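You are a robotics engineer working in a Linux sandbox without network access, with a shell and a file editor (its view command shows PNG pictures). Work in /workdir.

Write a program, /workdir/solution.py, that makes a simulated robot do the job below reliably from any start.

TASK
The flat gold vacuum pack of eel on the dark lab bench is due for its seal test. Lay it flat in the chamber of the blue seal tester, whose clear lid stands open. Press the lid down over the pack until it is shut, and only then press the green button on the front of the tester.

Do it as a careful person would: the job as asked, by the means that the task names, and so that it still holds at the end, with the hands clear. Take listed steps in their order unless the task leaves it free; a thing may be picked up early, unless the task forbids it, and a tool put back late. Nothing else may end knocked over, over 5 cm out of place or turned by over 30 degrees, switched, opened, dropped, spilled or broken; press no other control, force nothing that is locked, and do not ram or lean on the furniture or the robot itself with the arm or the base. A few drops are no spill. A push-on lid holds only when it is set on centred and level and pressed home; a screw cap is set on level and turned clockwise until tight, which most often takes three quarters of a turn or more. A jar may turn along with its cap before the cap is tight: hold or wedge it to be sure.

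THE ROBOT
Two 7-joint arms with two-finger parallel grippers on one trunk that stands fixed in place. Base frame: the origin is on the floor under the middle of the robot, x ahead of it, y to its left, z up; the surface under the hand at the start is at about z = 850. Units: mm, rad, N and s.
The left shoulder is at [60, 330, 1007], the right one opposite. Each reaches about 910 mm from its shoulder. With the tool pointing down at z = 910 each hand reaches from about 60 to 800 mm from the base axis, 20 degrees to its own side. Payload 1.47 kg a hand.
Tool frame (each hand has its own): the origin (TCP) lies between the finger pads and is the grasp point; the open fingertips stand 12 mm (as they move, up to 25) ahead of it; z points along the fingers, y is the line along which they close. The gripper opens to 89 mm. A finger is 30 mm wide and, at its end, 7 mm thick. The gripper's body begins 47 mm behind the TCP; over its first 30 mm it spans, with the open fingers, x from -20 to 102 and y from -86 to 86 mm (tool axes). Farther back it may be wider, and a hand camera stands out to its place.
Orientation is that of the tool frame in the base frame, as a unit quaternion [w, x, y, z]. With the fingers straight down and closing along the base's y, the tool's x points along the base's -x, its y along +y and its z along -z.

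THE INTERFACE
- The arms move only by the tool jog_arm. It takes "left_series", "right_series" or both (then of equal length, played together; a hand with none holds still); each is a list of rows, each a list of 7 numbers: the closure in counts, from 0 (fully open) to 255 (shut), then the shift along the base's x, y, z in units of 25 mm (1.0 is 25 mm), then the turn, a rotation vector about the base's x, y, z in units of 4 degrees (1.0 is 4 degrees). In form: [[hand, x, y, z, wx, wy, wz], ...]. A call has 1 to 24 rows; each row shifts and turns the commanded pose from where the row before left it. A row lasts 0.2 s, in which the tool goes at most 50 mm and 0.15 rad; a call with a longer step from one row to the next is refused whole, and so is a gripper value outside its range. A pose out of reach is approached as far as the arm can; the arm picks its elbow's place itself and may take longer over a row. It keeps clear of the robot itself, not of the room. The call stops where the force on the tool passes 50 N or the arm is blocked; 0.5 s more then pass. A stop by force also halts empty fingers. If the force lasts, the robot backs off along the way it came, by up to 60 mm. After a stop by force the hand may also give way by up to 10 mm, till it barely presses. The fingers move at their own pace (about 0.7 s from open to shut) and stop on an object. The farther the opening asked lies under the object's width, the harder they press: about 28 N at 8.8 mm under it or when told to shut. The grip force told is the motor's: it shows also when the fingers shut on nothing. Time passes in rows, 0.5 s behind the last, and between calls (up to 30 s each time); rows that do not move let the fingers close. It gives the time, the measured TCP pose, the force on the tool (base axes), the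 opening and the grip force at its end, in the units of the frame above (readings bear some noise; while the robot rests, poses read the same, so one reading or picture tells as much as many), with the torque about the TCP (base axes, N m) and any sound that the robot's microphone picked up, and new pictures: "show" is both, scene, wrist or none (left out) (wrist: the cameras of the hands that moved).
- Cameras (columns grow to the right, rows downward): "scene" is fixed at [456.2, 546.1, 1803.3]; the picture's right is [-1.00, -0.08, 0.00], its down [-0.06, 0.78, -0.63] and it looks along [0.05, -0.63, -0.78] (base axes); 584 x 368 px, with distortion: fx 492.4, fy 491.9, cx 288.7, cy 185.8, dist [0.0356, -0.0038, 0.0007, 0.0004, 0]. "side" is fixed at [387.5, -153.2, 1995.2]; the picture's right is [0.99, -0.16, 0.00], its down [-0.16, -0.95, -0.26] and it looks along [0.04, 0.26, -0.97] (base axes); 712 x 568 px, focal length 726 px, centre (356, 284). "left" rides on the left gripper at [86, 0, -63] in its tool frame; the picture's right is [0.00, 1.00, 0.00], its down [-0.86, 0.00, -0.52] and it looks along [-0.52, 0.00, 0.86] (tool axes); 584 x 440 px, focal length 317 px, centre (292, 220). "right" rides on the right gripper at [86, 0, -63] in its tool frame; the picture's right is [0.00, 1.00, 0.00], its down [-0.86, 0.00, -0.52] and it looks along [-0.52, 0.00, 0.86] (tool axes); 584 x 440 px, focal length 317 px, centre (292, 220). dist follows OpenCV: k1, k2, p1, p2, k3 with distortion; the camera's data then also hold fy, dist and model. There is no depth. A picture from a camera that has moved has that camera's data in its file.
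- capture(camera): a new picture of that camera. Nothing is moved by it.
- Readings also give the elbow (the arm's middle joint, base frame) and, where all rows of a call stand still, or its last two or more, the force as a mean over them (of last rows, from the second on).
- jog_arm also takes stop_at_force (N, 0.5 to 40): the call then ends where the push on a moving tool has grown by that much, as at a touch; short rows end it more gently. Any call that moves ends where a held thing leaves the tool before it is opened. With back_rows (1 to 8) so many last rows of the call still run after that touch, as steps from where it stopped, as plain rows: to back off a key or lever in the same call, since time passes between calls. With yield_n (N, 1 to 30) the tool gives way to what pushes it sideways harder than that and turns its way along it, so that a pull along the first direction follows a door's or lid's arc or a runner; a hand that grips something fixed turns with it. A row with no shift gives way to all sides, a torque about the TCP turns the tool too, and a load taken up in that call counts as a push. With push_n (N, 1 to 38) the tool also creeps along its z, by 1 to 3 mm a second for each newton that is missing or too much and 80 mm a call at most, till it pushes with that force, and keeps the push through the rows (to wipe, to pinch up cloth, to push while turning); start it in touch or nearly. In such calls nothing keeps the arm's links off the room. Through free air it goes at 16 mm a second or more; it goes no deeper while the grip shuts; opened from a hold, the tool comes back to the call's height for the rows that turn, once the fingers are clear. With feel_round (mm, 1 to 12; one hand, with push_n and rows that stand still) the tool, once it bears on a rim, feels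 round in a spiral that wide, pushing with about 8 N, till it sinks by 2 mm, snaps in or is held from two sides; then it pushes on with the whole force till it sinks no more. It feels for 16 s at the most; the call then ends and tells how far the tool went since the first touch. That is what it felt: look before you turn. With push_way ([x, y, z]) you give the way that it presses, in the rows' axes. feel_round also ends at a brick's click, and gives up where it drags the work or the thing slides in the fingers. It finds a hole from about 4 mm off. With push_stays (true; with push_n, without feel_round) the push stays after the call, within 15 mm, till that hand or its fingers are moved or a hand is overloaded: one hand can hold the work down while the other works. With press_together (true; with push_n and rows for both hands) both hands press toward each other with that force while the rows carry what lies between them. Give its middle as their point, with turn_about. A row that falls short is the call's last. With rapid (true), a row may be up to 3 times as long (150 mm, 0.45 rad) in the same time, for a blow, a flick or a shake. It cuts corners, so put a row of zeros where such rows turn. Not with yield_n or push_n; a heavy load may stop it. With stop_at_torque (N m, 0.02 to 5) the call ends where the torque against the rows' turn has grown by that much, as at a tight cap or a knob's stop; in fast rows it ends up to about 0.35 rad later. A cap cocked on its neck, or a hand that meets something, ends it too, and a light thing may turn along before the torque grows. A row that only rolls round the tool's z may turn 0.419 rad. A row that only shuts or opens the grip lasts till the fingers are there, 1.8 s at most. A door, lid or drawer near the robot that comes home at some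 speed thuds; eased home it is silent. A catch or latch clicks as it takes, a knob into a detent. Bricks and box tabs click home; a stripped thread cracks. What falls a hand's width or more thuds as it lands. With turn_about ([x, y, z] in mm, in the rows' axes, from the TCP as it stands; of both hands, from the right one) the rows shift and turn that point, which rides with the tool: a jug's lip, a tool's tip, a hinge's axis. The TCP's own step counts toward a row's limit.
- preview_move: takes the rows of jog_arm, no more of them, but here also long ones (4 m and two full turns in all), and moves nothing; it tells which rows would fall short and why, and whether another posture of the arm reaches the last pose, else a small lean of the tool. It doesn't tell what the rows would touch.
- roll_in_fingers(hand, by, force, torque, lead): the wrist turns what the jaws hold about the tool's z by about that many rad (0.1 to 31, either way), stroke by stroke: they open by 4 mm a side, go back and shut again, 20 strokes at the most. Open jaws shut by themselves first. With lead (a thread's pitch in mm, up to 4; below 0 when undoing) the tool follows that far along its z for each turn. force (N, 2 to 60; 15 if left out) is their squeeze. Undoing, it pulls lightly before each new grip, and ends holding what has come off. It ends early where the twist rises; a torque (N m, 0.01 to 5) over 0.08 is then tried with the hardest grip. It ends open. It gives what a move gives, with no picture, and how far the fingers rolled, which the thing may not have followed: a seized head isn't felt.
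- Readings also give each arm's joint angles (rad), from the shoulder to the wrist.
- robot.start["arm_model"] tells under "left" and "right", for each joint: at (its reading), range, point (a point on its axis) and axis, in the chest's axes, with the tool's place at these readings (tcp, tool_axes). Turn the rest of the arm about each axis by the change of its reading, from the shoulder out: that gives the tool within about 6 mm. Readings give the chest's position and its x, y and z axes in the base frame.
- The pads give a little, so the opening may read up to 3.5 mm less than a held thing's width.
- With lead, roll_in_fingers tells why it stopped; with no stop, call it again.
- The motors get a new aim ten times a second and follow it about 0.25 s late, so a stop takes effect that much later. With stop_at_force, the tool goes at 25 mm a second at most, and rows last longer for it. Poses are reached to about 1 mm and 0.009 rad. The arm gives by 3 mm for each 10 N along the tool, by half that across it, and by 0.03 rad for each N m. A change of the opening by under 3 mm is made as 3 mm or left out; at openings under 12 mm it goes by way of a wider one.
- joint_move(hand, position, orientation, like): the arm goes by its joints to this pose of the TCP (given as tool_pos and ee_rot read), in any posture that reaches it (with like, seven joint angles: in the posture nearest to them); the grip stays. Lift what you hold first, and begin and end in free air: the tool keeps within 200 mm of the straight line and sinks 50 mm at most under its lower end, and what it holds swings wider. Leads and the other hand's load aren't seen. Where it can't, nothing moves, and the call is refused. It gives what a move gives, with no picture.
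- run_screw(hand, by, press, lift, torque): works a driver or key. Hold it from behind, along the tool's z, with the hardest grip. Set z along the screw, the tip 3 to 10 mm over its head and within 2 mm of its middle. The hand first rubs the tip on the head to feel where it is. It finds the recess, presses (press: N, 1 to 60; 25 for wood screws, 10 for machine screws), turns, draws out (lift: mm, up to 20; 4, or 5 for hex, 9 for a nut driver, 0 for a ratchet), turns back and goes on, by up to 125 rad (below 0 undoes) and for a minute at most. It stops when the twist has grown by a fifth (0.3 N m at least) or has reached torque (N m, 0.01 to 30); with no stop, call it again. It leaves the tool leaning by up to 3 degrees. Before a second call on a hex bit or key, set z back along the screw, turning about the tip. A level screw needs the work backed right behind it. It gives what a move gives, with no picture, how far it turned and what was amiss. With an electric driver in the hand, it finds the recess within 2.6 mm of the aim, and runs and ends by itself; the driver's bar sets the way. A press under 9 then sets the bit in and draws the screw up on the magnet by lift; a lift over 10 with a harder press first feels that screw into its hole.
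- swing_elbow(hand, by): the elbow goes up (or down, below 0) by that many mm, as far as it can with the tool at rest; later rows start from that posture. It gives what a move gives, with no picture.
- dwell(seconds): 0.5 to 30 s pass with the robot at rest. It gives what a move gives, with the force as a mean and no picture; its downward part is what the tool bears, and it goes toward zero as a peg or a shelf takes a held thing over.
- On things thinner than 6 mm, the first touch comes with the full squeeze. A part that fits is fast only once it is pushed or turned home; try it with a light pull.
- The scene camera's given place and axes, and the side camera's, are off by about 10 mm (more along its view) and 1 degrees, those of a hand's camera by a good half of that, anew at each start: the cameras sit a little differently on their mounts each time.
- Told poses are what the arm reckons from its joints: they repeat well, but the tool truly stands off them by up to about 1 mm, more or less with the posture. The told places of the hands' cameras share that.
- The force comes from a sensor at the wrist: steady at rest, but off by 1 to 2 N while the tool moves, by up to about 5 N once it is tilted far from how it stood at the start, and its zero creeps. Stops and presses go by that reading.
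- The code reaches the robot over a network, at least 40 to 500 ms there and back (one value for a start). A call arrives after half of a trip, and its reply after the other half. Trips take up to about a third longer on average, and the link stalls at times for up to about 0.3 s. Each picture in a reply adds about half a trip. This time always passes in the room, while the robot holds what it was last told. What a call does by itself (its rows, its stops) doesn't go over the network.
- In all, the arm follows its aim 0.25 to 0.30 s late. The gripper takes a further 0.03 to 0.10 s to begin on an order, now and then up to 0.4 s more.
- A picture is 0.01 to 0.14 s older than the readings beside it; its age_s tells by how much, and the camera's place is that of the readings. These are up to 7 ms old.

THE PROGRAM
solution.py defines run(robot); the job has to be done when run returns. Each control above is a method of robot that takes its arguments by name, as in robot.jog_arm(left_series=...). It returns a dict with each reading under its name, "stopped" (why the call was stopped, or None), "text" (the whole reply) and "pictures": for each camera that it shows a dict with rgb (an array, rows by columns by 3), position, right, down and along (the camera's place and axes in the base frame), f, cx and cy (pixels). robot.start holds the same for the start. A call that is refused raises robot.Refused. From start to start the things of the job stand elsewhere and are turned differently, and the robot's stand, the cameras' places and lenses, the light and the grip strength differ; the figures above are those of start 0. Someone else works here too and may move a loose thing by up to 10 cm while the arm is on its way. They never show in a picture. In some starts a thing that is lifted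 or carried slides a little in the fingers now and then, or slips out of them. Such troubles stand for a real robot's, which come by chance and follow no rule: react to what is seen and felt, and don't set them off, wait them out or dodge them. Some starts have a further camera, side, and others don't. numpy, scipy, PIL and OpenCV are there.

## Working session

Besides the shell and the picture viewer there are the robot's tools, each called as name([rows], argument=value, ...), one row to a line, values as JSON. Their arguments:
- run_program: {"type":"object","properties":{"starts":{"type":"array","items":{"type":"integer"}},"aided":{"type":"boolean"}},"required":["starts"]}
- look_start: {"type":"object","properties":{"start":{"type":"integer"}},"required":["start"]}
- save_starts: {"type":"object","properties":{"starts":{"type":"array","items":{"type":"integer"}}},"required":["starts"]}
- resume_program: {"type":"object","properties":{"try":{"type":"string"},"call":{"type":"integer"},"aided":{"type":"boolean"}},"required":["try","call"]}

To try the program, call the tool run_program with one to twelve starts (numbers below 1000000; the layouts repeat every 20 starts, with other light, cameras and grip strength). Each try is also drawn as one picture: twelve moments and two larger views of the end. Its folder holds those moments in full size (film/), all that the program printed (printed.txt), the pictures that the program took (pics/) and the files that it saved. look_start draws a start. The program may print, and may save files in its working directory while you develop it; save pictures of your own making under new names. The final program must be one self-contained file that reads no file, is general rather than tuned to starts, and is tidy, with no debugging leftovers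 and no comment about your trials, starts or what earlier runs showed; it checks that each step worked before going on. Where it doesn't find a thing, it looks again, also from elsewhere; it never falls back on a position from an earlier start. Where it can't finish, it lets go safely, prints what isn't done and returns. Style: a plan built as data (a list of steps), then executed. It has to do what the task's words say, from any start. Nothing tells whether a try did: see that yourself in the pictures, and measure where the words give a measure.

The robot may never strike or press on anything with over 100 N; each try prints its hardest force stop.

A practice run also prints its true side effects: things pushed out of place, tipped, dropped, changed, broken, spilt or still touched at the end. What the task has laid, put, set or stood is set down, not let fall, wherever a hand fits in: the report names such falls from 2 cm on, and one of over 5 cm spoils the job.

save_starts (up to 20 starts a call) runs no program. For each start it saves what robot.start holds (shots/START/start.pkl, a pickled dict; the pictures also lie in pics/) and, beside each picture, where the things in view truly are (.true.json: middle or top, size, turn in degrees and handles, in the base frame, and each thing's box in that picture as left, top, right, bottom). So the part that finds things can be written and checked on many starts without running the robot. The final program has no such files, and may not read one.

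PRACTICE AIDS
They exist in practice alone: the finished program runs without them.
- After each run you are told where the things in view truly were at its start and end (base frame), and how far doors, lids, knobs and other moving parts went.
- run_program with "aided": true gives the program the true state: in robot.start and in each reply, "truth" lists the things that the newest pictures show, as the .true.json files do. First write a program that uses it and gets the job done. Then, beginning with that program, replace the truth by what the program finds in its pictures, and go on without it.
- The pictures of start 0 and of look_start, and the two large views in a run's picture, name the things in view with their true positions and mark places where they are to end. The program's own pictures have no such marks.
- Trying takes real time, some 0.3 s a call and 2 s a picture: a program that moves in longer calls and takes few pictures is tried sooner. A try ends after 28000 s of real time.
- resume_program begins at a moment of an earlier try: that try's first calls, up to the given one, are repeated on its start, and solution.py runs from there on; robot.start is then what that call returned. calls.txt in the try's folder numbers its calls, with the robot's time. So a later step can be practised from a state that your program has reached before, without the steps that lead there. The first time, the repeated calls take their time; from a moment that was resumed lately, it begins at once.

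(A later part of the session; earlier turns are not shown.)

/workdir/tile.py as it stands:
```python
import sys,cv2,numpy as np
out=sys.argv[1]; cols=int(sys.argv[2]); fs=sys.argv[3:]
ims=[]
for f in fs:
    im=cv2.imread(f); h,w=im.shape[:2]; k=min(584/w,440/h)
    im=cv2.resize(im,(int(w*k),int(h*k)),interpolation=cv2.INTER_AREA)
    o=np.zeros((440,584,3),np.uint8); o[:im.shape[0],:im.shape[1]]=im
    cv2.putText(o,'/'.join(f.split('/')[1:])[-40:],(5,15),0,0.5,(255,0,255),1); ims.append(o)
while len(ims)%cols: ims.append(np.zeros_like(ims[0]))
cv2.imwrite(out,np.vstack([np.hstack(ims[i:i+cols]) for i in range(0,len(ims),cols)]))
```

View /workdir/runs/011_start0/film.png

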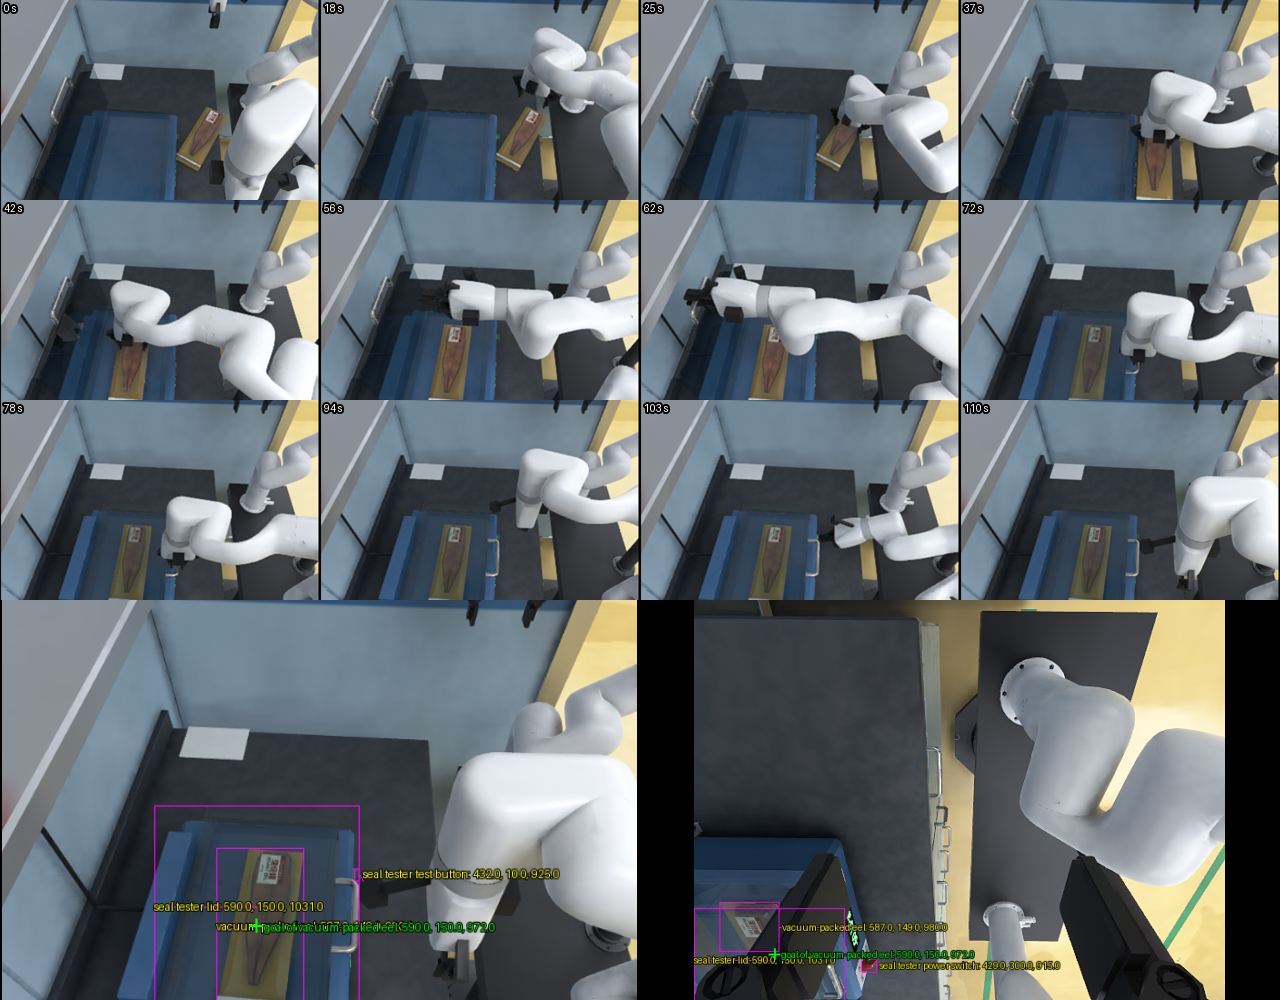

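```bash
cd /workdir && head -50 runs/011*/printed.txt; ls runs/011*/pics; python3 tile.py v/t.png 3 $(ls runs/011*/pics/*left.png | tail -6)
```

```text
  > fit_mount (array([-4.5,  3.3,  0. ]), array([-0.3,  0.2, -0.1]), 0.86) cpu0.4
  > fit_mount (array([  5.2,   3.2, -12.9]), array([-0.2,  0. ,  1. ]), 0.61) cpu0.2
  > see_tester (array([591.2, 152.5]), 0.42) cpu0.0
  #1 r n12 t4 [ 200.1 -350.6 1257.1] F [ 0.2  0.  -0.3] g 88.7 0.1 q [-0.1 -0.8 -0.   1.8  0.   2.2  1.4] e [-114 -305 1248]  
  #2 l n24 t9 [ 368.1  233.9 1152.3] F [ 0.   0.1 -0.1] g 88.7 0.1 q [-0.1 -0.5  0.3  2.   0.1  1.7 -0. ] e [ -33  310 1289]  
  #3 l n19 t14 [ 399.8  157.3 1091.8] F [-0.4  0.2  0. ] g 88.7 0.0 q [ 0.5 -0.3  0.   2.   0.   1.5 -2.4] e [  22  349 1302]  
  > fit_mount (array([-4.1,  3.6, -0.2]), array([-0.1,  0.1,  0.2]), 1.0) cpu0.3
  > see_tester (array([590.7, 150.3]), -0.41) cpu0.0
done: find the tester
  > see_pack [334.1 -45. ] 64 z850 score 0.46 flat 0.94 err [4.1 3.  0.7] true [330.0, -48.0, 858.0] tilt 0 cpu0.3
  > see_pack [338.4 -37.4] 62 z850 score 0.80 flat 0.98 err [ 8.4 10.6 -1.4] true [330.0, -48.0, 858.0] tilt 0 cpu0.3
  > see_pack [331.4 -43.7] 63 z850 score 0.31 flat 0.88 err [1.4 4.3 0. ] true [330.0, -48.0, 858.0] tilt 0 cpu0.3
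done: find the pack
  #5 l n7 t18 [ 316.8  -74.7 1066.4] F [ 0.   0.3 -0.1] g 88.7 0.0 q [ 0.6  0.   0.4  1.8  0.   1.4 -1.1] e [  88  286 1300]  
  > see_pack [329.2 -47.5] 63 z850 score 0.73 flat 0.97 err [-0.8  0.5  0.1] true [330.0, -48.0, 858.0] tilt 0 cpu0.3
  #7 l n4 t20 [308.5 -85.8 915.1] F [-0.3  0.4  0.1] g 88.7 0.1 q [ 0.6  0.1  0.4  2.1 -0.1  1.  -1. ] e [ 113  266 1293]  
  > see_pack [329.6 -48.2] 63 z850 score 0.56 flat 1.00 err [-0.4 -0.2  0. ] true [330.0, -48.0, 858.0] tilt 0 cpu0.3
done: get over the pack
  #9 l n2 t23 [308.  -86.5 887. ] F [-0.2 -0.1  0.1] g 88.7 0.1 q [ 0.6  0.2  0.4  2.1 -0.1  0.9 -0.9] e [ 123  258 1289]  
  #10 l n11 f3.5 t25 [307.9 -86.9 864.9] F [ 0.1 -0.1  0.5] g 88.7 0.8 q [ 0.6  0.2  0.4  2.1 -0.1  0.8 -0.9] e [ 132  252 1285]  TOUCH
  #11 l n1 t26 [308.5 -86.7 869.8] F [ 0.3 -0.1  0.1] g 88.7 0.1 q [ 0.6  0.2  0.4  2.1 -0.1  0.8 -0.9] e [ 130  253 1286]  
  #12 l n2 t28 [308.  -87.2 871.3] F [-0.7  0.5  3.8] g 72.8 28.0 q [ 0.6  0.2  0.4  2.1 -0.1  0.8 -0.9] e [ 130  253 1286]  
  #13 l n4 t29 [308.4 -86.7 882. ] F [-0.2 -0.1 -2. ] g 72.8 28.0 q [ 0.6  0.2  0.4  2.1 -0.1  0.9 -0.9] e [ 125  257 1288]  
  #14 l n3 t31 [290.8 -76.7 881.9] F [ 0.   0.  -1.7] g 72.8 27.7 q [ 0.6  0.1  0.4  2.2 -0.1  0.9 -0.9] e [ 111  266 1293]  
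  #15 l n8 t33 [ 290.5  -76.6 1066.2] F [ 0.2  0.1 -1.7] g 72.8 28.1 q [ 0.6 -0.   0.4  1.8  0.   1.4 -1. ] e [  75  292 1302]  
done: pick the pack up
  #16 l n9 t35 [ 381.   107.5 1065.5] F [ 0.1  0.3 -1.8] g 72.8 27.7 q [ 0.4 -0.3  0.1  2.1  0.   1.4 -1.5] e [  22  339 1302]  
  #17 l n5 t37 [ 381.2  107.  1065.6] F [ 0.   0.4 -1.8] g 72.8 27.9 q [ 0.4 -0.3  0.2  2.1  0.1  1.4 -1. ] e [  20  334 1302]  
  #18 l n9 t40 [ 587.3  105.  1065.8] F [-0.1  0.2 -1.6] g 72.8 27.7 q [ 0.3  0.4  0.1  1.3 -0.   1.5 -1.1] e [ 201  279 1264]  
  #19 l n11 f5 t42 [ 586.8  104.9 1016.8] F [ 0.1  0.1 -1.3] g 72.8 28.0 q [ 0.3  0.3  0.1  1.5 -0.   1.3 -1.1] e [ 197  281 1266]  
  #20 l n10 f5 t45 [586.4 105.1 993.7] F [ 0.5 -0.1  0.4] g 72.8 27.4 q [ 0.3  0.3  0.1  1.5 -0.   1.3 -1.1] e [ 198  281 1266]  TOUCH
  #21 l n2 t47 [586.5 105.1 993.7] F [-0.1 -0.1  0.3] g 88.7 0.2 q [ 0.3  0.3  0.1  1.5 -0.   1.3 -1.1] e [ 198  281 1266]  
  #22 l n3 t48 [ 586.7  104.8 1018.7] F [-0.2  0.  -0.4] g 88.7 0.0 q [ 0.3  0.3  0.1  1.5 -0.1  1.3 -1.1] e [ 198  281 1266]  
done: lay the pack in the chamber
  #23 l n2 t49 [ 586.3  105.4 1066.3] F [-0.2  0.1 -0.1] g 88.7 0.1 q [ 0.3  0.3  0.1  1.3 -0.1  1.5 -1.1] e [ 200  279 1265]  
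  #24 l n2 t50 [ 555.4  100.  1096.9] F [ 0.  -0.3 -0.4] g 88.7 0.2 q [ 0.3  0.3  0.2  1.3 -0.   1.5 -1.1] e [ 177  284 1277]  
  > see_pack [586.3 148.5] 89 z972 score 0.66 flat 1.00 err [-0.7 -0.5  0.3] true [587.0, 149.0, 980.0] tilt 0 cpu0.3
done: check that the pack lies flat
  #26 l n5 t52 [ 440.6  191.4 1191.1] F [-0.2 -0.1 -0.3] g 26.7 0.1 q [ 0.2 -0.2  0.1  1.6  0.   1.7 -1.2] e [  62  324 1305]  
  #27 l n12 t56 [ 606.2  161.7 1319.1] F [-1.   0.7  1. ] g 26.7 0.1 q [-1.1 -0.7  0.9  2.1 -1.  -0.3 -0.1] e [  20  172 1256]  
  #28 l n3 t57 [ 690.3  162.7 1318.8] F [-1.2  0.5  1.4] g 26.7 0.0 q [-1.5 -0.6  1.3  1.8 -0.9 -0.3 -0.1] e [ 101  178 1260]  
  #29 l n9 f8 t60 [ 734.9  161.5 1318.7] F [-0.8  0.5  1.5] g 26.7 0.1 q [-1.8 -0.6  1.6  1.6 -0.9 -0.3 -0.2] e [ 144  192 1257]  
  #30 l n2 t62 [ 735.9  161.6 1317.5] F [-1.4 -0.7  0.9] g 11.5 25.8 q [-1.8 -0.6  1.6  1.6 -0.9 -0.3 -0.2] e [ 145  192 1257]  
done: take the lid's handle
  #31 l n6 t64 [ 652.8  161.4 1309. ] F [ 1.6 -2.5 -2. ] g 11.2 26.2 q [-0.6 -0.2  0.8  1.9 -0.5  0.3 -0.9] e [  58  282 1301]  
  #32 l n6 t66 [ 575.6  161.4 1278.9] F [ 2.9 -3.3 -0.1] g 11.2 26.3 q [-0.3 -0.4  0.6  1.9 -0.1  0.7 -1.2] e [   5  286 1296]  
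  #33 l n5 t67 [ 519.7  161.5 1239.4] F [ 1.  -3.8  0.5] g 11.5 26.2 q [-0.2 -0.4  0.5  1.9  0.   1.  -1.3] e [ -11  291 1293]  
  #34 l n5 t69 [ 475.1  161.8 1186.1] F [-0.7 -5.   0.3] g 11.5 27.1 q [-0.2 -0.4  0.5  1.9  0.1  1.2 -1.3] e [ -10  292 1294]  
  #35 l n5 t70 [ 447.7  161.8 1122.2] F [ 0.2 -4.6  0.5] g 11.5 26.8 q [-0.2 -0.3  0.5  1.9  0.1  1.4 -1.3] e [  14  298 1299]  
  #36 l n5 t72 [ 436.7  162.2 1052.8] F [-0.7 -3.3  0.3] g 11.5 27.1 q [-0.1 -0.3  0.5  2.   0.1  1.3 -1.3] e [  30  301 1302]  
000_left.json
000_left.png
000_right.json
000_right.png
000_scene.json
000_scene.png
000_side.json
000_side.png
005_left.json
005_left.png
008_left.json
008_left.png
010_left.json
010_left.png
032_left.json
032_left.png
061_left.json
061_left.png
067_left.json
067_left.png
```

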